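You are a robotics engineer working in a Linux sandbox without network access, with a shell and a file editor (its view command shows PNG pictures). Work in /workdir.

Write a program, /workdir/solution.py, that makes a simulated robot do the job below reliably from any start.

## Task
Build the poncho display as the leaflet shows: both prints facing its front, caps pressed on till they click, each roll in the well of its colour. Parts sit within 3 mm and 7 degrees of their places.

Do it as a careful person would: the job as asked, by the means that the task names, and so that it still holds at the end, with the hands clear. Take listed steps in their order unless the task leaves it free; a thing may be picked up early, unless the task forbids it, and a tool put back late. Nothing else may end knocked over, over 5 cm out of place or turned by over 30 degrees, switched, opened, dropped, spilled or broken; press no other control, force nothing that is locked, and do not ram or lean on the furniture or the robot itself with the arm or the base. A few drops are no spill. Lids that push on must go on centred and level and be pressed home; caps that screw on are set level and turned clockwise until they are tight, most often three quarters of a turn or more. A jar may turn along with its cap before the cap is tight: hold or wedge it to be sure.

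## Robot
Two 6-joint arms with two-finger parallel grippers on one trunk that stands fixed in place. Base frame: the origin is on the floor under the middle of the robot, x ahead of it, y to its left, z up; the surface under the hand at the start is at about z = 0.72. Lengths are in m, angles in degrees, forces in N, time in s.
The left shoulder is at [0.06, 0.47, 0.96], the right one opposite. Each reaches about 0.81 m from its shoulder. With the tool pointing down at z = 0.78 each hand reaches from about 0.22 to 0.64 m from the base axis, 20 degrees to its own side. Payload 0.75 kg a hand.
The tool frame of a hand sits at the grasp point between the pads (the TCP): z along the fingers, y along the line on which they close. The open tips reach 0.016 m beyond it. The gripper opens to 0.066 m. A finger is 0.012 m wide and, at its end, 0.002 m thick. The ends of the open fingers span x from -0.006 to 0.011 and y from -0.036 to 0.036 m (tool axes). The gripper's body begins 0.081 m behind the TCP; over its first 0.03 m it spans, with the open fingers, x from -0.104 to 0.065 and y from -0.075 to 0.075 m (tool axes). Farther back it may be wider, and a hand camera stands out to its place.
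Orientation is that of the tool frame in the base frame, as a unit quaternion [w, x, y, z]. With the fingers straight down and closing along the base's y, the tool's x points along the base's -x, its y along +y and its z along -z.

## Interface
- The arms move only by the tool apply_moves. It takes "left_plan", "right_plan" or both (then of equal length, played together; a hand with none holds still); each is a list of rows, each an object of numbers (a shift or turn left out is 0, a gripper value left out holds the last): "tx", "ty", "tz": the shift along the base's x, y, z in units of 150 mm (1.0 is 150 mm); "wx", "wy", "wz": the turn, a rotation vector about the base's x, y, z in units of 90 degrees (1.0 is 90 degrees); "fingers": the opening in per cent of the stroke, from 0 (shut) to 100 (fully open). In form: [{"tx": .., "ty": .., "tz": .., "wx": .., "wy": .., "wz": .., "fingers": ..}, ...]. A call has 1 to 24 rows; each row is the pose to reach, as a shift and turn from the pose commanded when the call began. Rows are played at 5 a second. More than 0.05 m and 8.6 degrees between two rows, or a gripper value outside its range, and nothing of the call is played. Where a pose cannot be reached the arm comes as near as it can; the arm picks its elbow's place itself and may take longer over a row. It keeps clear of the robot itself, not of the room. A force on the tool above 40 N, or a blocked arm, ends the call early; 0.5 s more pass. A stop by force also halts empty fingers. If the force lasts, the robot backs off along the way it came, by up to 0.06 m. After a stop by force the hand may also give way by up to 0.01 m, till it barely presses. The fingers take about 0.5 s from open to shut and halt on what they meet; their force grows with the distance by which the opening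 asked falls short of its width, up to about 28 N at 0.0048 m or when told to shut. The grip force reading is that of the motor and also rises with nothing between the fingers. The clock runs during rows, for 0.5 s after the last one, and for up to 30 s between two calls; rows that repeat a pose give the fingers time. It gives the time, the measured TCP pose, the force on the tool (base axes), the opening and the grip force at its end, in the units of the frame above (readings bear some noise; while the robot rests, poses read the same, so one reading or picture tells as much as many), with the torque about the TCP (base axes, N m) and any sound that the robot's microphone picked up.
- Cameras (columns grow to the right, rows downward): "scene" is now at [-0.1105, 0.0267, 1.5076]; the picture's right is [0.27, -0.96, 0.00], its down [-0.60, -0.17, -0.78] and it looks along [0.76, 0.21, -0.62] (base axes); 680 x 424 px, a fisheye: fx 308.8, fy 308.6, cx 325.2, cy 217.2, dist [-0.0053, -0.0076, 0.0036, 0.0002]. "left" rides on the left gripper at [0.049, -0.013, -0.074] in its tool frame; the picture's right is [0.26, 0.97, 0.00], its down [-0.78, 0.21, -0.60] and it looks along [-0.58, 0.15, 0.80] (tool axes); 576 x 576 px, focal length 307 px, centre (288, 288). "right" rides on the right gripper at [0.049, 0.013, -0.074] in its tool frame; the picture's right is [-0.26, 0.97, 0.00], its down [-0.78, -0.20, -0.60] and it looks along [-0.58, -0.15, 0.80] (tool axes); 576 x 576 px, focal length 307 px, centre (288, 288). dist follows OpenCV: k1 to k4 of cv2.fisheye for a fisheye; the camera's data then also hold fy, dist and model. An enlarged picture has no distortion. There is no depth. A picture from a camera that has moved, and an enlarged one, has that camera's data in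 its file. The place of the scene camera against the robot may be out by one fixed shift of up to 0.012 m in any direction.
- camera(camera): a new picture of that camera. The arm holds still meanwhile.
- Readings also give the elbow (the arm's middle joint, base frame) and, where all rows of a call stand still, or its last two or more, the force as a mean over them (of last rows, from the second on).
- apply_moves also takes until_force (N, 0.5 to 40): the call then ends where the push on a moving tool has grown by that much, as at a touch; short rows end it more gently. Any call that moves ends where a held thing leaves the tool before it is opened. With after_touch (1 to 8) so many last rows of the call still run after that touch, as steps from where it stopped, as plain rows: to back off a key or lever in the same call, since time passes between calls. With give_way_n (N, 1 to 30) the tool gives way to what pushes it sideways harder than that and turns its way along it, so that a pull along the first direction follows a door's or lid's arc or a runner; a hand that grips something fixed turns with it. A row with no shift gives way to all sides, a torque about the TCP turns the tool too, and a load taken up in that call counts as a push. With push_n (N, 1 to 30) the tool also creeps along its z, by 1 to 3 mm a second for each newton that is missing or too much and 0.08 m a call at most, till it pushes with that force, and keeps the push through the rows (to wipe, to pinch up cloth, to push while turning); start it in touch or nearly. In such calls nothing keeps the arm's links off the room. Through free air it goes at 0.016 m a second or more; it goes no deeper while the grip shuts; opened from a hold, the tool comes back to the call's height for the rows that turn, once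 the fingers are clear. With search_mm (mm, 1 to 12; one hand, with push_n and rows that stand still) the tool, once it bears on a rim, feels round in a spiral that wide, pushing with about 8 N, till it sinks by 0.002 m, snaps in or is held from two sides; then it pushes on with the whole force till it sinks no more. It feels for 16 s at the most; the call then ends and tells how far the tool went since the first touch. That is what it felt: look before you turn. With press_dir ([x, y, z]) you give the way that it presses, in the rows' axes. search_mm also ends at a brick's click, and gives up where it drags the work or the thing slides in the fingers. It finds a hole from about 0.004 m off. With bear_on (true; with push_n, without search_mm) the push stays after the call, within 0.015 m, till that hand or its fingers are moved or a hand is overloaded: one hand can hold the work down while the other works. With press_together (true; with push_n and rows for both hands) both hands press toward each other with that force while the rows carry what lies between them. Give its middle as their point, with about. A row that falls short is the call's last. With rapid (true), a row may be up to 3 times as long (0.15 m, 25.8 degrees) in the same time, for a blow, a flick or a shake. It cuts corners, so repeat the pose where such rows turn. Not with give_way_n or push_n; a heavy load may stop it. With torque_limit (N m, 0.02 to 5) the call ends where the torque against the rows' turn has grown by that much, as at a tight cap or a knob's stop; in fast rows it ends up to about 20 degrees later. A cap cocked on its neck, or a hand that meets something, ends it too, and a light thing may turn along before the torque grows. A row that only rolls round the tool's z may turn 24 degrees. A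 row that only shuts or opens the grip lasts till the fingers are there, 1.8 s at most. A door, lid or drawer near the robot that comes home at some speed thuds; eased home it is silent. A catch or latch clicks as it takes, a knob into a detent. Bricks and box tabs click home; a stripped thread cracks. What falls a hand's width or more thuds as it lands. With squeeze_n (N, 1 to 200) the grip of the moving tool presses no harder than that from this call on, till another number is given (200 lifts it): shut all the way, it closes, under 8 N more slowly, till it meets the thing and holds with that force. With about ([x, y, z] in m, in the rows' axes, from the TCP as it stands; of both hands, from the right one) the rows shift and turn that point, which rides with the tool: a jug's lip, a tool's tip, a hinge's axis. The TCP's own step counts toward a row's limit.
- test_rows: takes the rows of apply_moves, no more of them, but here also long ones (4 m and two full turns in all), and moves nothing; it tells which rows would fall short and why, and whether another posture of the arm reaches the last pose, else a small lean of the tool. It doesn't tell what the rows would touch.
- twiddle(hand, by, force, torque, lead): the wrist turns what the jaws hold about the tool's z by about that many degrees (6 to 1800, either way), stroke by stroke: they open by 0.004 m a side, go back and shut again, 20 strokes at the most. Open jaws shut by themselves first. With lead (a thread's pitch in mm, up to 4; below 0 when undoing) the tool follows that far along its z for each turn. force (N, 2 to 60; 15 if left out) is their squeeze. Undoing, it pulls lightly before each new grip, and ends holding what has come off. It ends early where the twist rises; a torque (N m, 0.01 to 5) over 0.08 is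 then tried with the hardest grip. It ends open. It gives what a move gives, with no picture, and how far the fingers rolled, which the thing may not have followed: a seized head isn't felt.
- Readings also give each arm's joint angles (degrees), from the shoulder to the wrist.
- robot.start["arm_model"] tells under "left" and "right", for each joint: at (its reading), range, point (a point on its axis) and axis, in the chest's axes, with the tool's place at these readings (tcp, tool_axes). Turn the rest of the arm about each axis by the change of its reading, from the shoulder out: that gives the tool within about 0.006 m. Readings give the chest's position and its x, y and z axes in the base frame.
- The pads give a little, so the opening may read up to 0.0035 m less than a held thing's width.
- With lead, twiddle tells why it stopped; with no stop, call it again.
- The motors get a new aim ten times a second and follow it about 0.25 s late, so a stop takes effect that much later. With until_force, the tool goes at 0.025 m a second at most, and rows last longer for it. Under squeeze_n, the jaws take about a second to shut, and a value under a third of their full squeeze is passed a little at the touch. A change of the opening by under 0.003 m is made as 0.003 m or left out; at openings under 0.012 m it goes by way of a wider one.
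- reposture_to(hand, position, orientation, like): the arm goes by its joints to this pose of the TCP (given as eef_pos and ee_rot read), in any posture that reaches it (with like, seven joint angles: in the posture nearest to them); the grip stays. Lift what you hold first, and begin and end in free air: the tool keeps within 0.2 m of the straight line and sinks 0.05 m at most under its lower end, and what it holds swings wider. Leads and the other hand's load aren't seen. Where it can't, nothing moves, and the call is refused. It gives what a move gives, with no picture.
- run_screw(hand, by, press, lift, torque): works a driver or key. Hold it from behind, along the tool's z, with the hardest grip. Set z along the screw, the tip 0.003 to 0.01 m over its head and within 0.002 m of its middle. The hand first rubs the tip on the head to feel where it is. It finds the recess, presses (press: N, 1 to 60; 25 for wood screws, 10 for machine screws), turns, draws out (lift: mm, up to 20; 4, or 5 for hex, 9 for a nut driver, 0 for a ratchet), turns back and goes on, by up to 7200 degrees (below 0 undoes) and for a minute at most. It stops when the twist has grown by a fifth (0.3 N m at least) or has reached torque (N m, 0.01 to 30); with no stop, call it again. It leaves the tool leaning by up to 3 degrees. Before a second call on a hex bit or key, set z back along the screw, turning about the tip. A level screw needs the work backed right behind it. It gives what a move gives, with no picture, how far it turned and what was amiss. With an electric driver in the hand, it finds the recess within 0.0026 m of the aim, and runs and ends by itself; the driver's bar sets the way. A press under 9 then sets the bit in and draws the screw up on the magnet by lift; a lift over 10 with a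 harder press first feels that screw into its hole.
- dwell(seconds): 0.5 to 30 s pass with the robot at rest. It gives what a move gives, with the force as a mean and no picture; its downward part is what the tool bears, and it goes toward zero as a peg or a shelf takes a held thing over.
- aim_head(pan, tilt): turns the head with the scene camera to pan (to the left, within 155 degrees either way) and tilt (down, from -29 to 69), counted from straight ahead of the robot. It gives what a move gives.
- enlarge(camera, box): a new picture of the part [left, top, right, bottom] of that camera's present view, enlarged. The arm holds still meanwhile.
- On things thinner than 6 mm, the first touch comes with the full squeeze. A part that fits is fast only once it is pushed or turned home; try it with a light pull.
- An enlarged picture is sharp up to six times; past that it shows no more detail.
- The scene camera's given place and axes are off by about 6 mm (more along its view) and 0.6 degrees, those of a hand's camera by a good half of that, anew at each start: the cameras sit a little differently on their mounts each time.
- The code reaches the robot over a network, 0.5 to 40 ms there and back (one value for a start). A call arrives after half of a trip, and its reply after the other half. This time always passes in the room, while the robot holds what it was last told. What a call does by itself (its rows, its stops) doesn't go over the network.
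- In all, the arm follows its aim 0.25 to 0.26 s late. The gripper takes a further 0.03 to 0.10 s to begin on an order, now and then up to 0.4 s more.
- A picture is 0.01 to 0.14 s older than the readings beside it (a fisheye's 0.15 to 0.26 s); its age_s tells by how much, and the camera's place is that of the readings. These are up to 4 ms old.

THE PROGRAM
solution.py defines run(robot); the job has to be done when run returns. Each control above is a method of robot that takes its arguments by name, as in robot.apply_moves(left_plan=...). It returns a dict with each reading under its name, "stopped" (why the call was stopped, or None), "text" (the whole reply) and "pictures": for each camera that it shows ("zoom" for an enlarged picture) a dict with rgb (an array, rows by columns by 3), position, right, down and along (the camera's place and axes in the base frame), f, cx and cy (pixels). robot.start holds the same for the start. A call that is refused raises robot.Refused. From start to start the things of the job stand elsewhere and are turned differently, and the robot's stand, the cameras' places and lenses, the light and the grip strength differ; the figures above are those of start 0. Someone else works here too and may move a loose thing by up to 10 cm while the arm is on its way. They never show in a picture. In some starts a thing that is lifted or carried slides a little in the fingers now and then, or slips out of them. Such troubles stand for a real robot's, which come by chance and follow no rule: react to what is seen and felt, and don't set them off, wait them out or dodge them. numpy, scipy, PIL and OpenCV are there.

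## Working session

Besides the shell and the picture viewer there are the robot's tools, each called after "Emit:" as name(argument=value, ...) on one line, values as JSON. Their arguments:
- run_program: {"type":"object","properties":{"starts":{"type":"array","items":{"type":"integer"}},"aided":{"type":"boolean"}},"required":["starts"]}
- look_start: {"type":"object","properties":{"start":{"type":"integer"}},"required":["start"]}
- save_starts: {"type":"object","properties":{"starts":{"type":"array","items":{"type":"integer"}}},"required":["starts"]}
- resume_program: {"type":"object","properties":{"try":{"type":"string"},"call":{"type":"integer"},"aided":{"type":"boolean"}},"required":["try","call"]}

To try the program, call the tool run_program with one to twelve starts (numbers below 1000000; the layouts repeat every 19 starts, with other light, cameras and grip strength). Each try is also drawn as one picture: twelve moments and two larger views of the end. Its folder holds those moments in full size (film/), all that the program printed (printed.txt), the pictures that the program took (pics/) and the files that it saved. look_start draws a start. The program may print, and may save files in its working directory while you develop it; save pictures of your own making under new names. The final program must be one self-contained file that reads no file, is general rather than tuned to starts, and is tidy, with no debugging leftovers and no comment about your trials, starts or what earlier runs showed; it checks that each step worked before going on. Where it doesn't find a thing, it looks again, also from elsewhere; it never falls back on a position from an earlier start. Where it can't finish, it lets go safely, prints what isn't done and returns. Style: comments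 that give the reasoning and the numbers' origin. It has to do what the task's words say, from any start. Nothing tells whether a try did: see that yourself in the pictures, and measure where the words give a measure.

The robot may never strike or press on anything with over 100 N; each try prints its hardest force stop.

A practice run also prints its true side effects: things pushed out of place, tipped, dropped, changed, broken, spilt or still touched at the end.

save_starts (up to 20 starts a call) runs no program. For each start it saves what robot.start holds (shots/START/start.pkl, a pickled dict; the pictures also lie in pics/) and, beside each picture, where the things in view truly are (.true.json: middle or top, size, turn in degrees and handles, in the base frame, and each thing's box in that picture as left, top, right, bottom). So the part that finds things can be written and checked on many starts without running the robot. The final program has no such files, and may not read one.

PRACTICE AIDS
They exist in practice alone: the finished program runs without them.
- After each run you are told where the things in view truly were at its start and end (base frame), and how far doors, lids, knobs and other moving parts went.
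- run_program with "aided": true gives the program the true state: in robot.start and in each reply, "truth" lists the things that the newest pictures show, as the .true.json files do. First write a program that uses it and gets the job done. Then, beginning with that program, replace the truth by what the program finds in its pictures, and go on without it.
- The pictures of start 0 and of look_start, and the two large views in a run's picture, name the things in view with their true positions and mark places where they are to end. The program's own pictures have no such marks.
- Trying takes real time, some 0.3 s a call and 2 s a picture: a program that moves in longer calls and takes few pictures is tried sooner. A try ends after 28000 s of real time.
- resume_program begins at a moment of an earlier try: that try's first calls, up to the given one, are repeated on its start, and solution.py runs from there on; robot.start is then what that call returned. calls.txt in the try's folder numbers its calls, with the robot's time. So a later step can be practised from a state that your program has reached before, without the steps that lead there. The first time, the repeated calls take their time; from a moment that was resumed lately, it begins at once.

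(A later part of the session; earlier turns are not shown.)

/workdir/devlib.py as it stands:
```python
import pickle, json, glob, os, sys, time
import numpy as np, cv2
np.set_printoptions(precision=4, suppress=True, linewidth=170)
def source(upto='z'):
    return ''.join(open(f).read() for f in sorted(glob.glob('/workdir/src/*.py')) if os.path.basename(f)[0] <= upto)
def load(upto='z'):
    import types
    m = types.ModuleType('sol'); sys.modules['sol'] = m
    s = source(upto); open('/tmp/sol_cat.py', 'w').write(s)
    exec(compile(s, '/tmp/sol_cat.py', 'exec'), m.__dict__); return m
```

```bash
cd /workdir && ls && wc -l src/* && cat dry.py && cat build.sh && cat x3.py
```

```text
__pycache__
a1.py
a10.py
a11.py
a12.py
a13.py
a14.py
a15.py
a2.py
a5.py
a6.py
a7.py
a8.py
a9.py
build.sh
cal.pkl
ck.py
col.py
col2.py
col3.py
col4.py
col5.py
dev.py
devlib.py
dry.py
e1.py
e2.py
e3.py
e4.py
e5.py
explib.py
fake.py
held.py
held2.py
held3.py
held4.py
held5.py
held6.py
held_data.py
kin.py
lg.sh
mont.py
pics
plot.py
rect.py
rep.py
runs
shots
solution.py
src
src_013
src_014
src_015
src_016
src_019
start0
t1.py
t10.py
t11.py
t2.py
t3.py
t4.py
t5.py
t6.py
t7.py
t8.py
t9.py
use.sh
vis0.py
x1.py
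x2.py
x3.py
   257 src/a_geometry.py
   145 src/b_shapes.py
   257 src/c_vision.py
   152 src/d_belief.py
   175 src/e_arm.py
   302 src/f_scene.py
   388 src/g_plan.py
   380 src/h_handling.py
   231 src/i_fitting.py
   224 src/j_job.py
  2511 total
"""Dry run: perfect arms and eyes, no contact. usage: dry.py start[:drop=name,x,y,yaw,kind] ..."""
from devlib import *
S=load('z'); globals().update({k:v for k,v in S.__dict__.items() if not k.startswith('__')})
class Fake:
    class Refused(Exception): pass
    def __init__(s,i): s.start=pickle.load(open(f'/workdir/shots/{i}/start.pkl','rb'))
S.lead=lambda *a: np.zeros(6)
T=[0]; JOB=[None]; OUT=[]
def play(s,commands,opening=None):
    T[0]+=len(commands)*.2+.5
    s.joints.reading=joints_for(s.hand,np.array(commands[-1]))[0]; s.command=commands[-1]
    if opening is not None:
        s.width=min(opening,STROKE)
        for p in s_parts():
            if p.shape in GRIPS and min(depths(sol.planes[None],s.tool.world()[None,:3,3]+.008*s.tool.world()[None,:3,2])[0] for sol in p.solids())<.003 and opening==0: s.width=p.shape.width-.001
def s_parts(): return JOB[0].scene.parts
Arm.play=play
def reset(s,j): s.joints.reading=j.copy(); s.command=tool_at(s.hand,j)
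Arm.reset=reset
_run=Arm.run
def run_(s,rows,opening=None,forces=None):
    if forces is not None and forces[-1][2]<-8: s.heard+='heard: snap'
    return _run(s,rows,opening,forces)
Arm.run=run_
class V:
    def __init__(s,eye): s.eye=eye
def view(s,points,arm=None): T[0]+=.3; assert points.shape[1]==3; return V(arm.eye if arm else s.eye)
Scene.view=view; Scene.overview=view; Scene.in_sight=lambda *a:100
Scene.fit=lambda s,v,p,d=None: Match(inverse(v.eye.world())@p.world(),100,.9,np.eye(6)*1e6,np.zeros(6))
Scene.well_colours=lambda s:s.rolls
def survey(j):
    sc=j.scene; tr=json.load(open(f'/workdir/shots/{j.no}/pics/000_scene.true.json'))['things']
    def T(t,z=0): return shift(*t['centre'][:2],BOARD_TOP+z)@turn_z(t['yaw'])
    def get(n): return [t for t in tr if n in t['name']]
    sc.eye=Frame(sc.belief,shift(-.1,0,1.5),spread(8,.6))
    sc.board.put(T(get('board')[0]),STANDING); sc.plinth.put(T(get('plinth')[0],.04),STANDING)
    for p,t in zip([sc.sign,sc.strip,*sc.posts,*sc.caps,*sc.rolls],get('sign')+get('strip')+get('post')+get('cap')+[get(c+' poncho')[0] for c in ROLL_COLOURS]):
        p.put(T(t),STANDING); sc.stands+=[s.at(inverse(sc.board.world())@p.world()) for s in p.shape.stand]
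    for a in sc.arms: a.reset(PARKED)
Job.survey=survey
def desc(g): return f"x{g[0,3]*1e3:.0f} z{g[2,3]*1e3:.0f} l{np.degrees(np.arccos(np.clip(-g[2,2],-1,1))):.0f}{'r' if g[2,0]>1e-6 else ''}"
_leg=Planner.leg
def leg(s,part,goal,holder=None):
    r=_leg(s,part,goal,holder)
    if sys._getframe(1).f_code.co_name!='bring': return r
    OUT.append(f"{part.name[:3]}:{r.arm.hand[0].upper()}{r.cost:.0f}[{desc(r.grip)}]{r.berth.kind[0] if r.berth.kind!='home' else ''}" if r.arm else part.name+':FAIL'); return r
Planner.leg=leg
_sl=Handler.slide_plinth
def sl(s,goal): p=s.scene.plinth.world(); _sl(s,goal); q=s.scene.plinth.world(); OUT.append(f'slide{apart(p,q)[0]*1e3:.0f}->({q[0,3]:.3f},{q[1,3]:.3f})')
Handler.slide_plinth=sl
_back=Handler.back_out
def back(s):
    import traceback; e=sys.exc_info()[1]
    if not isinstance(e,Trouble): traceback.print_exc()
    _back(s)
Handler.back_out=back
def make(i):
    j=JOB[0]=Job(Fake(i)); j.no=i; T[0]=0; OUT.clear(); return j
if __name__=='__main__':
    for i in map(int,sys.argv[1:]):
        t=time.process_time(); j=make(i); j.build(); print(i,f'sim {T[0]:.0f}s cpu {time.process_time()-t:.0f}s',' '.join(OUT),flush=True)
#!/bin/sh
# build.sh            -> final program;   build.sh X.py -> with dev hooks and experiment X.py
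cd /workdir
if [ -z "$1" ]; then cat src/*.py > solution.py; else cat src/*.py dev.py "$1" > solution.py; fi
python3 -m py_compile solution.py && wc -l solution.py
```

```bash
cd /workdir && cat src/h_handling.py
```

```text
# -------------------------------------------------------------------------------- handling

# In the tool's frame: the jaws centre and align a part, but not along their pads, where it may
# also creep later on, or slide so far that only a search finds it again.
GRIPPED = spread((2.5, 0.8, 2.5), (1.2, 3, 1.2))
CREPT = 0.1 * GRIPPED
SLID = spread((3, 0.3, 3), (0.4, 3, 0.4))
# In the base's axes: since it was last seen a part may have been nudged over the board, or have
# wobbled in its hole. A floor fixes the height of a part that has just been let go, and a hole
# all but that, as the part may have stopped short of its seat.
NUDGED = spread((2, 2, 0), (0, 0, 1.5))
WOBBLED = spread(0.2, 0.5)
SET_DOWN = spread((1.5, 1.5, 0.4), (0.7, 0.7, 2.5))
IN_HOLE = spread((0.7, 0.7, 3), 1.2)
NEARBY = lattice(both(0.02), both(0.02), both(0.012))


def holds(arm, part):
    """Whether shut jaws still hold a part; a round one is narrower once it has slid toward the tips."""
    return arm.width > min(0.5 * part.shape.width, part.shape.width - 0.004)


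def seen_from(local, doubt):
    """A covariance given in the tool's frame, in that of a held part."""
    into = adjoint(inverse(local))
    return into @ doubt @ into.T


class Handler:
    """Finds the parts, learns the arms' errors, and takes, carries and leaves parts."""

    def __init__(self, robot):
        self.scene = Scene(robot)
        self.planner = Planner(self.scene)

    def held_by(self, arm):
        return next((part for part in self.scene.parts if part.parent is arm.tool), None)

    def holder(self, part):
        return next((arm for arm in self.scene.arms if part.parent is arm.tool), None)

    def travel(self, arm, joints, opening=None, alone=True):
        """Takes an arm through free air, as a rule with the other one out of the way."""
        for other in self.scene.arms:
            if other is not arm and alone:
                self.park(other)
        if opening is not None:
            # The jaws change as the arm sets off, so it first has to leave a place that is too tight for that.
            here, obstacles = arm.joints.true()[None], self.planner.obstacles(arm)
            new, old = (arm_gaps(arm.hand, here, width, obstacles)[0] for width in (opening, arm.width))
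            if new < min(old, 0.012) - 0.002:
                self.park(arm)
        for path, speed in self.planner.route(arm, joints, arm.width if opening is None else opening, self.held_by(arm)):
            arm.follow(path, speed, opening)

    def park(self, arm):
        if np.abs(arm.joints.true() - PARKED).max() > 8 * DEG:
            self.travel(arm, PARKED, alone=False)

    # Keeping track of the parts

    def survey(self):
        """Finds the board, and the parts in their stands."""
        scene = self.scene
        for arm in scene.arms:
            arm.reset(PARKED)
        for leeway, pan in enumerate((0, 10, -10)):
            scene.aim_head(pan)
            if scene.find(scene.board, scene.overview(TABLE, leeway=leeway), ways_to_stand(BOARD), STANDING,
                          lambda points: np.hypot(points[:, 0] - 0.45, points[:, 1]) < 0.25):
                break
        else:
            raise Trouble('the board is not in view')
        # The fewer parts are left, the less a colour has to tell them apart.
        for leeway in (0, 0.7, 2):
            missing = [part for part in scene.parts if not part.known]
            wide = missing and scene.overview(scene.board.corners(), leeway=leeway)
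            for part in missing:
                scene.find(part, wide, ways_to_stand(part.shape), STANDING, scene.over(scene.board, 0.01))
        board = inverse(scene.deck())
        scene.stands = [solid.at(board @ part.world()) for part in scene.parts if part.known
                        for solid in part.shape.stand]

    def views_of(self, arm, places):
        """Close views of some places, from a hand and from the head."""
        points = (places[:, None] + NEARBY).reshape(-1, 3)
        return [self.scene.view(points, arm), self.scene.view(points)]

    def sight(self, part, views=None, doubt=NUDGED):
        """Measures a part that stands free; gives the evidence that it is still there."""
        views = views or [self.scene.view((part.corners()[:, None] + NEARBY).reshape(-1, 3))]
        return self.scene.confirm(views, part, [(AS_IT_IS, in_axes_of(part.world(), k * doubt)) for k in (1, 16)])

    def check(self, part, views=None, doubt=NUDGED):
        if self.sight(part, views, doubt) < 0:
            part.lose()
            raise Trouble(f'the {part.name} is not where it should be')

    def audit(self):
        """Looks over all loose things, which someone may have moved, and searches for lost ones."""
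        scene = self.scene
        things, wide = [scene.board] + scene.parts, scene.view(TABLE)
        for part in things:
            if part.known and part.parent is None:
                found = scene.fit(wide, part)
                # So wide a view shows fewer of a part's edges.
                if tells(found, part) and found.share < 0.8 * part.shape.sure and self.sight(part) < 0:
                    part.lose()
        for part in things:
            if not part.known:
                for arm in scene.arms:
                    self.park(arm)
                # It may only have been hidden, or have been pushed a little.
                part.put(part.world(), in_axes_of(part.world(), NUDGED + WOBBLED))
                if self.sight(part) < 12:
                    scene.find_anyhow(part, scene.overview(TABLE, leeway=0.7))

    def viewpoints(self, arm, aim):
        """Postures, well clear of everything, in which a hand's camera looks down at a point."""
        turns = np.array([attitude(-SIDE[arm.hand] * heading, lean, rolled) for heading in range(-40, 141, 20)
                          for lean in (-15, 5, 25, 45, 65) for rolled in (False, True)])
        eyes = turns @ arm.eye.local
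        # The aim lies a little above the picture's middle, where the fingers don't hide it.
        sights = unit(eyes[:, :3, 2] - 0.25 * eyes[:, :3, 1])
        tools = np.vstack([shift(*(aim - away * sights - eyes[:, :3, 3]).T) @ turns for away in (0.24, 0.31)])
        joints, span = joints_for(arm.hand, tools)
        joints = joints[(strain(joints, span) < 1.5) & (np.tile(sights[:, 2], 2) < -0.55) & (tools[:, 2, 3] > 0.9)]
        # Before it is calibrated, a tool may be 3 cm from where it is believed to be.
        obstacles = [(solid, bonus - 0.02) for solid, bonus in self.planner.obstacles()]
        return joints[arm_gaps(arm.hand, joints, STROKE, obstacles) > 0.009]

    def require(self, part):
        """Where the head has not found a part, the hands look behind whatever may hide it."""
        scene = self.scene
        for ahead, aside, arm in itertools.product((0.08, -0.12), (0.06, 0.28), scene.arms):
            if not part.known:
                aim = (scene.board.world()[0, 3] + ahead, aside * SIDE[arm.hand], BOARD_TOP + 0.03)
                joints = self.viewpoints(arm, aim)
                if len(joints):
                    self.travel(arm, joints[(tool_at(arm.hand, joints) @ arm.eye.local)[:, 2, 3].argmax()])
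                    scene.find_anyhow(part, scene.overview(TABLE, arm, leeway=0.7), arm)
        if not part.known:
            raise Trouble(f'the {part.name} is nowhere to be seen')

    def calibrate(self, arm):
        """Learns an arm's joint offsets from four views of the plinth, in postures far apart."""
        scene, plinth, seen = self.scene, self.scene.plinth, []
        self.require(plinth)
        joints = self.viewpoints(arm, plinth.world()[:3, 3] + (0, 0.05 * SIDE[arm.hand], 0))
        for _ in range(min(7, len(joints))):
            novelty = np.min([np.linalg.norm(np.minimum(np.abs(joints - other), 1.0), axis=1) for other in seen]
                             or [np.zeros(len(joints))], 0)
            best = np.argmax(novelty - 0.25 * np.abs(joints - arm.joints.true()).max(1))
            self.travel(arm, joints[best])
            # Had the plinth been moved meanwhile, that would pass for an error of the arm.
            view = scene.view(plinth.corners(), arm)
            self.check(plinth, doubt=0.01 * NUDGED)
            if scene.observe(view, plinth) > 0:
                seen.append(joints[best])
            if len(seen) == 4:
                return
            joints = np.delete(joints, best, 0)
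        if len(seen) < 3:
            raise Trouble(f'the {arm.hand} camera does not find the plinth')

    def locate(self, targets, views):
        """Measures the plinth, or parts that sit in it; the head decides where close views fail."""
        plinth = self.scene.plinth
        evidence = [self.sight(target, views, 0.05 * NUDGED if target is plinth else WOBBLED) for target in targets]
        if min(evidence, default=1) <= 0:
            self.check(plinth)

    # Holding a part

    def take(self, arm, part, grip):
        """Looks at a part from close by, grips it and lifts it; False if it lies otherwise than planned."""
        shape, planned = part.shape, part.world() @ grip
        self.travel(arm, arm.joints_for(planned @ shift(z=-BACK)), shape.opening)
        views = self.views_of(arm, part.corners())
        self.check(part, views, NUDGED + WOBBLED)
        self.scene.pick_twin(views, part)
        target, resting = part.world() @ grip, part.world()
        distance, angle = apart(planned, target)
        if distance > 0.008 or angle > 6 * DEG:
            return False
        arm.glide([target @ shift(z=-0.6 * BACK), target])
        self.shut_on(arm, part, resting)
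        self.lift(part)
        return True

    def shut_on(self, arm, part, frame):
        """Grips a part, which from then on rides on the tool, centred between the jaws."""
        arm.grip(0)
        # The pads give by up to 3.5 mm.
        if not -0.0035 < arm.width - part.shape.width < 0.003:
            part.lose()
            raise Trouble(f'the jaws shut to {arm.width / MM:.0f} mm on the {part.name}')
        local = inverse(arm.tool.world()) @ frame
        middle = inverse(local)[:3, 3] * ((1, 0, 1) if part.shape in PLATES else (0, 0, 1))
        local = shift(y=-carry(local, middle[None])[0, 1]) @ local
        part.put(arm.tool.world() @ local, seen_from(local, GRIPPED), arm.tool)

    def move_part(self, part, frames, speed=0.3, free=True):
        self.holder(part).glide(frames @ inverse(part.local), speed, free=free)

    def lift(self, part, least=0.03):
        frame = part.world()
        rise = self.planner.origin(part, least).clear - frame[2, 3]
        self.move_part(part, [shift(z=rise) @ frame], 0.25, free=False)

    def measure(self, part, targets=(), places=(), swing=10):
        """Measures a held part anew, and in the same views what it goes into; gives how far it has slid.

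        It may have turned between the pads by up to swing degrees, and half as much again."""
        arm, local = self.holder(part), part.local
        if not holds(arm, part):
            part.lose()
            raise Trouble(f'the {part.name} has left the fingers')
        views = self.views_of(arm, np.vstack([part.corners(), *places]))
        slid = self.scene.slides(views, part, range(-swing, swing + 1, 10))
        guesses = [(AS_IT_IS, seen_from(local, CREPT))] + [(inverse(local) @ each, seen_from(each, SLID)) for each in slid]
        if self.scene.confirm(views, part, guesses, hasty=False) < 0:
            raise Trouble(f'the {part.name} is not in the fingers as it was')
        self.locate(targets, views)
        return np.abs(carry(part.local - local, part.shape.solids[0].corners)).max()

    def present(self, part):
        """Holds a part that may have slid where the head sees the most of it, and measures it there."""
        scene, arm = self.scene, self.holder(part)
        self.lift(part, least=0.02)
        places = shift(*lattice((0.32, 0.42), np.array([0.05, 0.2]) * SIDE[arm.hand], (0.95, 1.03, 1.1)).T)
        tools = places[:, None] @ ALL_ROUND @ pose(arm.tool.world()[:3, :3], np.zeros(3))
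        joints, span = joints_for(arm.hand, tools.reshape(-1, 4, 4))
        load = [solid.at(part.local) for solid in part.shape.solids]
        room = arm_gaps(arm.hand, joints, arm.width, self.planner.obstacles(but=part), load)
        joints, wide, shown = joints[(strain(joints, span) < 3) & (room > 0.025)], scene.view(TABLE), []
        with scene.belief.supposing():
            for arm.joints.reading in joints - arm.joints.offset:
                shown.append(scene.in_sight(wide, part))
        if shown:
            way = np.abs(joints - arm.joints.true()).max(1)
            self.travel(arm, joints[np.argmax(np.divide(shown, max(shown) + 1) - 0.1 * way)])
        try:
            self.measure(part, swing=20)
        except Trouble:
            if not self.holder(part):
                raise
            self.measure(part, swing=180)

    def carry_to(self, part, berth):
        """Carries a part to above the seat of a berth that suits its grip best; gives that seat or None."""
        arm, grip = self.holder(part), inverse(part.local)
        costs = self.planner.costs(arm, part, berth, grip[None])[:, 0]
        if np.isinf(costs.min(initial=np.inf)):
            return None
        self.travel(arm, arm.joints_for(berth.lifted()[costs.argmin()] @ grip))
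        return berth.seats[costs.argmin()]

    def lower(self, part, seat):
        """Stands a held part down on the board or in a well."""
        plinth = self.scene.plinth
        self.measure(part, [plinth] if self.scene.over(plinth, 0)(seat[None, :3, 3]) else [], [seat[:3, 3]])
        self.move_part(part, [shift(z=0.008) @ seat, shift(z=-0.002) @ seat], 0.2, free=False)

    def let_go(self, part, seat, parent=None):
        """Opens the jaws, draws the hand back along the fingers and looks whether the part stays."""
        arm = self.holder(part)
        part.put(seat, in_axes_of(seat, IN_HOLE if parent else SET_DOWN), parent)
        arm.grip(part.shape.opening - part.shape.cramped * bool(parent))
        arm.glide([arm.tool.world() @ shift(z=-BACK)], free=False)
        views = self.views_of(arm, part.corners())
        self.locate([parent] if parent else [], views)
        self.check(part, views, WOBBLED + 0.1 * NUDGED)
        self.scene.pick_twin(views, part)

    def put_down(self, part):
        """Frees a hand. The part is stood upright, or else laid down, from as low as the hand can get."""
        turns = attitude(0, np.arange(-90, 91, 3)) @ pose(part.local[:3, :3], np.zeros(3))
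        flat = turns[np.abs(turns[:, 2, 2]).argmin()]
        berths = self.planner.rests(part) + self.planner.spots(part, ALL_ROUND @ flat)
        for height, berth in itertools.product((0, 0.008, 0.02), berths):
            seat = self.carry_to(part, Berth(shift(z=height) @ berth.seats, berth.clear + height, kind='rest'))
            if seat is not None:
                self.lower(part, seat)
                return self.let_go(part, shift(z=-height) @ seat)
        raise Trouble(f'there is no room to put down the {part.name}')

    def slide_grip(self, part, grip):
        """Moves the jaws along a plate that stands on its edge; ajar, they keep it from falling."""
        arm, frame = self.holder(part), part.world()
        arm.grip(part.shape.width + 0.005)
        arm.glide([frame @ grip], 0.35, free=False)
        self.shut_on(arm, part, frame)
        self.lift(part)

    def bring(self, part, goal):
        """Brings a part to above a goal by as many grips as that takes, and gives the seat to use."""
        self.require(part)
        if self.holder(part):
            self.present(part)
        for _ in range(8):
            leg = self.planner.leg(part, goal, self.holder(part))
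            if np.isinf(leg.cost):
                raise Trouble(f'no hand can bring the {part.name} to its place')
            if not self.holder(part):
                self.planner.tried.append((leg.arm, part, leg.grip))
                if not self.take(leg.arm, part, leg.grip):
                    continue
                if self.measure(part) > 0.012:
                    self.present(part)
                    continue
            seat = self.carry_to(part, leg.berth)
            if seat is None:
                continue
            if leg.berth is goal:
                return seat
            self.lower(part, seat)
            if leg.berth.kind == 'shift':
                self.slide_grip(part, leg.next_grip)
                self.measure(part)
            else:
                self.let_go(part, seat)
        raise Trouble(f'no grip on the {part.name} serves')

    def back_out(self):
        """After a trouble: lifts what is still held, and draws empty hands out of tight places."""
        for arm in self.scene.arms:
            if part := self.held_by(arm):
                with suppress(Trouble, self.scene.robot.Refused):
                    arm.grip(0)
                if not holds(arm, part):
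                    part.lose()
            with suppress(Trouble, self.scene.robot.Refused):
                if self.held_by(arm):
                    self.lift(part, least=0)
                elif np.abs(arm.joints.true() - PARKED).max() > 8 * DEG:
                    arm.grip(arm.width + 0.012)
                    arm.glide([arm.tool.world() @ shift(z=-0.7 * BACK)], 0.3, free=False)

    # Moving the plinth

    def slide_plinth(self, goal):
        """Draws the plinth over the board with fingertips in its wells; it is too heavy to lift."""
        plinth, (goal, hooks), tools = self.scene.plinth, self.planner.hooks(goal), {}
        for arm, (well, hook) in hooks.items():
            self.travel(arm, arm.joints_for(shift(*(plinth.world() @ well)[:3, 3]) @ hook @ shift(z=-BACK)), 0,
                        alone=not tools)
            around = carry(plinth.world() @ well, lattice(both(0.06), both(0.06), [0]))
            self.locate([plinth], self.views_of(arm, around))
            tools[arm] = shift(*(plinth.world() @ well)[:3, 3]) @ hook
            arm.glide([tools[arm]], 0.3)
        # The fingers have play in the wells, so a first pull ends up to a centimetre short.
        for _ in range(2):
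            way = max(apart(plinth.world() @ well, goal @ well)[0] for well, _ in hooks.values())
            if way > 0.008:
                tools = self.pull(tools, {arm: well for arm, (well, _) in hooks.items()}, goal, way)
        for arm in hooks:
            out = arm.tool.world() @ shift(z=-0.035)
            arm.glide([out, shift(z=0.03) @ out], 0.3, free=False)
        self.check(plinth)

    def pull(self, tools, wells, goal, way):
        """The hands advance by turns, a centimetre at a time, and pull harder while they lag."""
        plinth, forces = self.scene.plinth, dict.fromkeys(wells, np.zeros(3))
        start, share, lags = plinth.world(), 0.0, dict.fromkeys(wells, 0.0)
        for _ in range(int(way / 0.01) + 8):
            share = min(1.0, share + 0.01 / way * (max(lags.values()) < 0.012))
            frame = between(start, goal, share)
            plinth.put(frame, in_axes_of(frame, spread((9, 9, 0.3), (0.2, 0.2, 3.5))))
            aims = {arm: shift(*((frame - start) @ well)[:3, 3]) @ tools[arm] for arm, well in wells.items()}
            for arm in wells:
                lags[arm], forces[arm] = arm.haul(aims[arm], forces[arm])
            if share == 1 and max(lags.values()) < 0.003:
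                break
        for arm in wells:
            arm.run([arm.joints.true()] * 2)
        self.check(plinth)
        return {arm: shift(*(arm.tool.world() - aims[arm])[:2, 3]) @ aims[arm] for arm in wells}
```

```bash
cd /workdir && cat src/i_fitting.py src/j_job.py
```

```text
# ------------------------------------------------------------------- fitting parts together

@dataclass
class Tuck:
    """A way into a close fit: tipped, a part's low corner finds the hole and then its walls.

    The walls hold the part while it is set upright, so the arm needs to be true only to 2 mm.
    All but the last two figures are pairs, for the part's x and y."""
    corner: np.ndarray              # of the foot
    tilt: np.ndarray                # degrees by which the top leans that way
    inset: np.ndarray               # how far short of the wall the corner comes down
    beyond: np.ndarray              # how far past the wall the soft arm is then sent
    sink: float                     # how far below the rim it is sent meanwhile
    hover: float                    # how far above the rim it starts

    def pose(self, height, across=(-1, -1), tipped=(1, 1)):
        """The part against the rim: across runs from the inset (-1) to beyond the wall (1)."""
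        side = np.multiply(across, np.where(np.greater(across, 0), self.beyond, self.inset))
        x, y = np.radians(self.tilt * tipped)
        return pose(spin([-y, x, 0]), np.r_[self.corner + side, height]) @ shift(*-self.corner)

    def poses(self):
        """One for each row: down, then to the wall and upright, first in x and then in y."""
        state, rows = np.array([self.hover, -1, -1, 1, 1]), []

        def go(count, **changes):
            end = np.array([changes.get(name, value) for name, value in zip(('z', 'x', 'y', 'tip_x', 'tip_y'), state)])
            rows.extend(np.linspace(state, end, count + 1)[1:])
            state[:] = end

        go(round((self.hover + self.sink) / 0.002), z=-self.sink)
        for axis, tilt in zip('xy', self.tilt):
            if tilt:
                go(5, **{axis: 1})
                go(int(abs(tilt) / 1.6) + 3, **{'tip_' + axis: 0})
        go(4, z=-self.sink - 0.003, x=0.3, y=0.3)
        return np.array([self.pose(row[0], row[1:3], row[3:]) for row in rows])


def mirrored(corner, tilt, inset, beyond, sink, hover=7):
    """The tuck toward each corner; lengths are given in millimetres."""
    signs = itertools.product(*[(1, -1) if each else (1,) for each in tilt])
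    return [Tuck(np.multiply(corner, sign) * MM, np.multiply(tilt, sign), np.multiply(inset, sign) * MM,
                 np.multiply(beyond, sign) * MM, sink * MM, hover * MM) for sign in signs]


TUCKS = {
    POST: mirrored((11, 11), (10, 10), (3, 3), (3.5, 3.5), 4.5),
    # The sign starts clear of the pegs, and 5 degrees keep its other corner so; the posts give way to it.
    SIGN: mirrored((136, 0), (5, 0), (3, 0), (2, 0), 8, hover=15),
    STRIP: mirrored((100, 2.5), (1, 15), (2, 1.8), (3, 4.5), 3),
    ROLL: mirrored((19, 0), (8, 0), (3, 0), (3.5, 0), 5) + mirrored((0, 19), (0, 8), (0, 3), (0, 3.5), 5),
}
# Where the hand cannot get lower, these may be let go so far above their seats and slide down.
# The second figure is the height that costs as much as a slight strain.
RELEASES = {ROLL: (np.array([0, 0.012]), 0.008), SIGN: (np.linspace(0, 0.06, 5), 0.025)}


def berth_in_hole(part, rim, depth, turns):
    """The berth in a hole, from the part's pose with its foot at the rim."""
    heights, scale = RELEASES.get(part.shape, (np.zeros(1), 1))
    seats = (shift(z=heights - depth)[:, None] @ rim @ turns).reshape(-1, 4, 4)
    return Berth(seats, rim[2, 3] + TUCKS[part.shape][0].hover + 0.007, np.repeat((heights / scale) ** 2, len(turns)))


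def presses():
    """Tool poses in a cap's frame in which the ends of both fingers bear on its cone."""
    (wide, low), (narrow, high) = CAP_OUTLINE[1:3]
    flank, leans = (wide - narrow) / (high - low), np.array([0, 10, 20, 30] * 2)
    # A pad cuts the cone in a hyperbola; the finger's end touches that where their slopes agree.
    slope = flank * np.tan(leans * DEG)
    x = -ASTRIDE / 2 * slope / np.sqrt(1 - slope ** 2)
    z = low + (wide - np.hypot(x, ASTRIDE / 2)) / flank
    return shift(x, 0, z) @ attitude(0, leans, np.arange(8) > 3) @ shift(-0.0025, 0, -TIP), (leans / 15) ** 2


ASTRIDE = 0.018     # the jaws' opening for pressing on a cap's cone
UNCLICKED = 0.0015  # a cap that has found the peg rests this far above its seat
DOWN = np.array([0, 0, -1.0])


class Fitter(Handler):
    """Puts held parts into their holes and onto their pegs."""

    def tucks_for(self, part, rim):
        """The tucks that the hand and the part have room for, the easiest first."""
        arm, tucks, grip = self.holder(part), TUCKS[part.shape], inverse(part.local)
        frames = np.array([rim @ tuck.pose(0, (0, 0)) for tuck in tucks])
        joints, span = joints_for(arm.hand, frames @ grip)
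        obstacles = self.planner.obstacles(but=part)
        costs = strain(joints, span) + beyond(-arm_gaps(arm.hand, joints, arm.width, obstacles), -0.012, 0.003)
        if part.shape is SIGN:
            # A touch at the end that is nearer to the grip would add to the twist of its weight.
            costs += [1.5 * (tuck.corner[0] * grip[0, 3] > 0) for tuck in tucks]
        else:
            others = [(solid, 0) for other in self.scene.parts[1:] if other.known and other is not part
                      for solid in other.solids()]
            costs += beyond(-gaps(frames, part.shape.solids, others), -0.008, 0.002)
        return [tucks[k] for k in np.argsort(costs) if costs[k] < costs.min() + 3] or tucks

    @staticmethod
    def foot_in(frame, part):
        corners = part.shape.solids[0].corners
        return carry(inverse(frame) @ part.world(), corners[corners[:, 2] < MM])

    def height_over(self, part, frame):
        """Of the highest point of a part's foot over the origin of a frame."""
        return self.foot_in(frame, part)[:, 2].max()

    def hover(self, part, rim, tuck, targets):
        """Holds a part where a tuck starts, and does so again if it is not where it was believed."""
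        for _ in range(3):
            self.move_part(part, [rim() @ tuck.pose(tuck.hover + above) for above in (0.005, 0)], free=False)
            believed = self.foot_in(rim(), part)
            # One that has slid down unseen stands on something, which keeps the hand up.
            if believed[:, 2].min() > tuck.hover + 0.004 or self.measure(part, targets) > 0.012:
                raise Trouble(f'the {part.name} has slid in the fingers')
            if np.abs(self.foot_in(rim(), part) - believed).max() < 0.003:
                return
            self.move_part(part, [shift(z=0.008) @ part.world()], free=False)

    def tuck_in(self, part, rim, depth, targets):
        """Puts a held part into its hole; rim() gives its upright pose with the foot at the rim."""
        arm, tucks = self.holder(part), self.tucks_for(part, rim())
        for attempt in range(4):
            tuck = tucks[attempt // 2 % len(tucks)]
            self.hover(part, rim, tuck, targets)
            arm.run(arm.path_through(rim() @ tuck.poses() @ inverse(part.local)))
            if part.shape in PLATES:
                # With one end on the rim, a plate turns in the fingers and the arm cannot tell.
                self.measure(part, targets)
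            if part.shape is STRIP and -0.002 <= self.height_over(part, rim()) < 0.005:
                # It has missed the slot's end: slid to and fro, it drops in.
                self.rock(part, rim() @ shift(z=-0.003), (0.006, 0.0025), 1.5)
                self.measure(part, targets)
            if self.height_over(part, rim()) < -0.002 and self.push_home(part, rim, depth, targets):
                return
            lift = tuck.hover + 0.005 - self.foot_in(rim(), part)[:, 2].min()
            self.move_part(part, [shift(z=lift) @ part.world()], free=False)
        raise Trouble(f'the {part.name} does not go in')

    def push_home(self, part, rim, depth, targets):
        """Tells whether a part that seems to have entered its hole goes far enough down to be let go."""
        # How far the hand can follow it depends on the grip as it is by now.
        berth = berth_in_hole(part, rim(), depth, AS_IT_IS[None])
        costs = self.planner.costs(self.holder(part), part, berth, inverse(part.local)[None])[:, 0]
        depth = rim()[2, 3] - berth.seats[costs.argmin() if np.isfinite(costs.min()) else -1][2, 3]
        # A short push first: a long one on a part that stands on the rim would twist it out of the grip.
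        if not self.push_down(part, rim() @ shift(z=-min(depth, 0.008))):
            return False
        for _ in range(2):
            self.push_down(part, rim() @ shift(z=-depth))
            self.measure(part, targets)
            if not 0.003 < self.height_over(part, rim()) + depth < depth - 0.004:
                break
        return self.height_over(part, rim()) + depth < max(0.004, 0.25 * depth)

    def push_down(self, part, seat):
        """Slides a part down its hole to a seat, rocking it if it sticks."""
        self.move_part(part, [shift(z=-0.002) @ seat], 0.2, free=False)
        for force in (3, 6):
            if self.height_over(part, seat) >= 0.0025:
                self.rock(part, shift(z=-0.002) @ seat, (0.003, 0.003), force)
        return self.height_over(part, seat) < 0.003

    def rock(self, part, frame, reach, force):
        """Leads a part twice round a pose, out to a reach in its x and y and back, pressing it down."""
        arm, angles = self.holder(part), np.linspace(0, 4 * np.pi, 20)
        swell = np.sin(angles / 4)
        frames = frame @ shift(reach[0] * swell * np.cos(angles), reach[1] * swell * np.sin(angles))
        arm.run(arm.path_through(frames @ inverse(part.local)), forces=np.outer(np.minimum(2 * swell, 1), force * DOWN))

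    def set_on_peg(self, cap, post, spot):
        """Pecks for the peg: a cap that misses it stops some 6 mm higher than one that finds it.

        Sliding it about would not help, as the post's top would go along within its play."""
        aside = np.array([(0, 0), (0, 0), (0, 0), (1, 0), (-1, 0), (0, 1), (0, -1), (0, 0)]) * 1.5 * MM
        for attempt, (x, y) in enumerate(aside):
            def over(height):
                return post.world() @ spot @ shift(x, y, height)

            self.move_part(cap, [over(PEG_HIGH + 0.012)], free=False)
            if attempt % 2 == 0:
                self.move_part(cap, [over(PEG_HIGH + 0.005)], 0.1, free=False)
                self.measure(cap, [post], [over(0)[:3, 3]])
            self.move_part(cap, [over(PEG_HIGH + 0.0015)], 0.1, free=False)
            self.move_part(cap, [over(0.001)], 0.05, free=False)
            if self.height_over(cap, over(0)) < 0.0055:
                # The cap may have slid in the fingers instead.
                self.measure(cap, [post], [over(0)[:3, 3]])
            if self.height_over(cap, over(0)) < 0.0055 or self.has_clicked():
                return self.let_go(cap, post.world() @ spot @ shift(z=UNCLICKED), post)
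        raise Trouble('the cap does not find the peg')

    def has_clicked(self):
        return any(word in arm.heard for arm in self.scene.arms for word in ('snap', 'click'))

    def forget_sounds(self):
        for arm in self.scene.arms:
            arm.heard = ''

    def press_on(self, cap):
        """Presses a cap home. That takes some 12 N, about what would slide it through a grip."""
        (tools, liking), choices = presses(), []
        berth = Berth(cap.world() @ ALL_ROUND, cap.world()[2, 3] + 0.025, kind='rest')
        for arm in self.scene.arms:
            poses = berth.seats[:, None] @ tools
            way = np.abs(arm.joints_for(poses) - arm.joints.true()).max(-1)
            costs = self.planner.costs(arm, cap, berth, tools) + liking + way
            choices.append((costs.min(), arm, poses.reshape(-1, 4, 4)[costs.argmin()]))
        cost, arm, tool = min(choices, key=lambda choice: choice[0])
        if np.isinf(cost):
            raise Trouble('no hand can press on the cap')
        self.travel(arm, arm.joints_for(tool @ shift(z=-BACK)), CAP.opening)
        views = self.views_of(arm, cap.corners())
        self.locate([cap.parent] if cap.parent else [], views)
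        self.check(cap, views, WOBBLED)
        tool = shift(*(cap.world() - berth.seats[0])[:3, 3]) @ tool
        arm.glide([shift(z=0.015) @ tool], opening=ASTRIDE)
        arm.glide([tool], 0.15, free=False)
        goal, force = arm.joints_for(tool), 0
        # It clicks a millimetre short of its seat. Fingers that sink by 8 mm have slid off the cone.
        while force < (15 if self.has_clicked() else 22) and arm.tool.world()[2, 3] > tool[2, 3] - 0.008:
            arm.run([goal] * 3, forces=np.outer(force + np.arange(1, 4), DOWN))
            force += 3
        # The jaws open as the push ends, or the robot would take the cap for a thing that it has lost.
        with suppress(Trouble):
            arm.run([goal] * 3, ASTRIDE + 0.004, np.outer((0.5 * force, 0.15 * force, 0), DOWN))
        arm.glide([shift(z=0.035) @ tool], 0.3, CAP.opening, free=False)


# --------------------------------------------------------------------------------- the job

# Seats in the plinth's frame; the grooves face each other. PEG is a cap's seat in a post's frame.
POST_SEATS = [shift(*socket) @ turn_z(180 * k) for k, socket in enumerate(SOCKETS)]
SIGN_SEAT = shift(y=SOCKETS[0][1], z=SOCKETS[0][2] + GROOVE_FLOOR)
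STRIP_SEAT, ROLL_SEATS = shift(*SLOT), [shift(*well) for well in WELLS]
PEG = shift(PEG_X, 0, POST_HIGH)


class Job(Fitter):
    """The leaflet's steps. Each starts from how things are, so that it can simply be tried again."""

    def __init__(self, robot):
        super().__init__(robot)
        self.seats = {}             # of the parts that are in place, in the plinth's frame
        self.slides, self.rolls = 0, []

    def nearest(self, parts, place):
        """Of two parts that are alike, the one to use for a place."""
        return min((part for part in parts if part not in self.seats), key=lambda part: (
            not self.holder(part), not part.known, np.linalg.norm(part.world()[:3, 3] - place)))

    def sits(self, part, seat, above=0.003):
        """The task's 3 mm and 7 degrees. Sideways a hole leaves less, but a picture may be 2 mm off.

        Along a plate it may be off by more, as the ends are hidden."""
        error = inverse(self.scene.plinth.world() @ seat) @ part.world()
        middle = np.array([[0, 0, part.shape.high / 2]])
        x, y, z = (carry(error, middle) - middle)[0] * (0.5 if part.shape in PLATES else 1, 1, 1)
        angle = tilt_of(error) if part.shape.outline else apart(AS_IT_IS, error)[1] / DEG
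        return part.known and not self.holder(part) and -0.01 < z < above and np.hypot(x, y) < 0.005 and angle < 7

    def accept(self, part, seat):
        plinth = self.scene.plinth
        if not self.sits(part, seat):
            raise Trouble(f'the {part.name} does not sit right')
        # Nothing sinks below its seat; a picture that says so is wrong.
        sunk = max(((plinth.world() @ seat) - part.world())[2, 3], 0)
        if part.parent is None or sunk > MM:
            part.put(shift(z=sunk) @ part.world(), WOBBLED, plinth)
        self.seats[part] = seat

    def posts_in_order(self):
        return sorted(self.scene.posts, key=lambda post: self.seats[post][0, 3])

    def read_wells(self):
        self.require(self.scene.plinth)
        for arm in self.scene.arms:
            self.park(arm)
        self.rolls = self.scene.well_colours()

    def burden(self, place):
        """How hard the work is with the plinth in some place.

        The strip counts on its own: it has to be taken from beside the sign, and its slot may be far off."""
        scene, cost = self.scene, remoteness(place) + (wrapped(yaw_of(place) - 90, 180) / 10) ** 2
        if scene.strip in self.seats or not scene.strip.known:
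            return cost
        with scene.belief.supposing():
            scene.plinth.local = place
            for part, seat in zip([scene.sign, *scene.posts, *scene.caps], [SIGN_SEAT, *POST_SEATS, *POST_SEATS @ PEG]):
                part.put(place @ seat, WOBBLED)
            leg = self.planner.leg(scene.strip, self.berth_in_plinth(scene.strip, STRIP_SEAT))
        # Up to 9 is what two easy grips cost.
        return cost + 0.3 * np.clip(leg.cost - 9, 0, 80)

    def place_plinth(self):
        """Brings the plinth within easy reach. Each further slide has to bring more than the one before."""
        while self.slides < 5:
            least, goal = self.burden(self.scene.plinth.world()) - 0.4 * (1 + self.slides), None
            for place in self.planner.plinth_places():
                if remoteness(place) > least:
                    break
                if (burden := self.burden(place)) < least:
                    least, goal = burden, place
            if goal is None:
                break
            self.slides += 1
            self.slide_plinth(goal)

    def berth_in_plinth(self, part, seat):
        rim = self.scene.plinth.world() @ shift(z=-seat[2, 3]) @ seat
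        return berth_in_hole(part, rim, -seat[2, 3], ALL_ROUND if part.shape.outline else AS_IT_IS[None])

    def fit_into_plinth(self, part, seat):
        plinth = self.scene.plinth
        if not self.sits(part, seat):
            chosen = self.bring(part, self.berth_in_plinth(part, seat))
            rim = shift(*seat[:2, 3]) @ turn_z(yaw_of(inverse(plinth.world()) @ chosen) if part.shape.outline
                                               else yaw_of(seat))
            self.tuck_in(part, lambda: plinth.world() @ rim, -seat[2, 3], [plinth])
            self.let_go(part, plinth.world() @ shift(z=seat[2, 3]) @ rim, plinth)
        self.accept(part, seat)

    def fit_post(self, socket):
        seat = POST_SEATS[socket]
        self.fit_into_plinth(self.nearest(self.scene.posts, (self.scene.plinth.world() @ seat)[:3, 3]), seat)

    def fit_sign(self):
        sign, plinth, posts, depth = self.scene.sign, self.scene.plinth, self.posts_in_order(), POST_HIGH - GROOVE_FLOOR

        def rim():
            tops = np.array([carry(post.world(), np.array([[0, 0, POST_HIGH]]))[0] for post in posts])
            return shift(*tops.mean(0)) @ turn_z(np.degrees(np.arctan2(*(tops[1] - tops[0])[1::-1])))

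        if not self.sits(sign, SIGN_SEAT):
            self.bring(sign, berth_in_hole(sign, rim(), depth, AS_IT_IS[None]))
            self.tuck_in(sign, rim, depth, posts)
            self.let_go(sign, plinth.world() @ SIGN_SEAT, plinth)
        self.accept(sign, SIGN_SEAT)

    def fit_cap(self, socket):
        plinth, post = self.scene.plinth, self.posts_in_order()[socket]
        top = post.world() @ PEG
        cap = self.nearest(self.scene.caps, top[:3, 3])

        def on_peg():
            return self.sits(cap, inverse(plinth.world()) @ post.world() @ PEG, above=0.006)

        if not on_peg():
            seat = self.bring(cap, Berth(top @ ALL_ROUND, top[2, 3] + PEG_HIGH + 0.014))
            self.forget_sounds()
            self.set_on_peg(cap, post, PEG @ inverse(top) @ seat)
        if not on_peg():
            raise Trouble('the cap does not sit on the peg')
        self.press_on(cap)
        if not self.has_clicked():
            cap.lose()
            raise Trouble('the cap does not click')
        self.forget_sounds()
        cap.put(post.world() @ PEG, WOBBLED, post)
        self.seats[cap] = self.seats[post] @ PEG

    def fit_strip(self):
        self.fit_into_plinth(self.scene.strip, STRIP_SEAT)

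    def fit_roll(self, well):
        self.fit_into_plinth(self.rolls[well], ROLL_SEATS[well])

    def order_of_wells(self):
        """Each hand fills its wells toward its own side, so that no roll stands in its way."""
        def rank(well):
            roll, seat = self.rolls[well], ROLL_SEATS[well]
            arm = self.planner.leg(roll, self.berth_in_plinth(roll, seat)).last_arm if roll.known else None
            side = SIDE[arm.hand] if arm else 1
            return side, side * (self.scene.plinth.world() @ seat)[1, 3]

        return sorted(range(len(WELLS)), key=rank)

    def stages(self):
        """Lists of tasks; those of one list may be done in any order, but all before the next list."""
        yield [(self.survey,)]
        yield [(self.read_wells,)]
        yield [(self.calibrate, arm) for arm in self.scene.arms]
        yield [(self.place_plinth,)]
        # Posts and caps lie to the right; their far places are filled first.
        order = 1 if self.scene.plinth.world()[1, 0] < 0 else -1
        yield [(self.fit_post, socket) for socket in range(2)[::order]]
        yield [(self.fit_sign,)]
        yield [(self.fit_cap, socket) for socket in range(2)[::order]]
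        yield [(self.fit_strip,)]
        yield [(self.place_plinth,)]
        yield [(self.fit_roll, well) for well in self.order_of_wells()]

    def free_hands(self, but=()):
        for part in map(self.held_by, self.scene.arms):
            if part and part.shape not in but:
                self.put_down(part)

    def attempt(self, task, *arguments):
        """Tries a task up to six times, each time after a look at how things are now."""
        for tries in range(6):
            try:
                if self.scene.stands:
                    self.audit()
                if tries in (2, 4):
                    # A new grip may do better; a plate, though, would fall over when let go.
                    self.free_hands(but=PLATES)
                task(*arguments)
                return True
            except (Trouble, ValueError, self.scene.robot.Refused) as trouble:
                print(f'{task.__name__}: {trouble}')
                self.back_out()
        return False

    def withdraw(self):
        self.free_hands()
        for arm in self.scene.arms:
            self.park(arm)

    def inspect(self):
        """Looks at the finished display, as far as the head sees it."""
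        view = self.scene.view(np.vstack([part.corners() for part in (self.scene.plinth, *self.seats)]))
        self.locate([self.scene.plinth], [view])
        for part, seat in list(self.seats.items()):
            if self.sight(part, [view], WOBBLED) < 0 and self.sight(part, doubt=WOBBLED) < 0 or not self.sits(part, seat):
                del self.seats[part]

    def work_through(self, stage):
        """A task that fails gets a second turn after the others, which may have made room for it."""
        for _ in range(2):
            pending = []
            for task in stage:
                if not self.attempt(*task):
                    pending.append(task)
                    if not self.scene.stands or not self.attempt(self.withdraw):
                        return False
            stage = pending
        return not stage

    def build(self):
        for stage in self.stages():
            if not self.work_through(stage):
                break
        if self.scene.stands and self.attempt(self.withdraw):
            self.attempt(self.inspect)
        undone = [part.name for part in self.scene.parts[1:] if part not in self.seats]
        print('Not in place: ' + ', '.join(undone) if undone else 'The display is built.')


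def run(robot):
    Job(robot).build()
```

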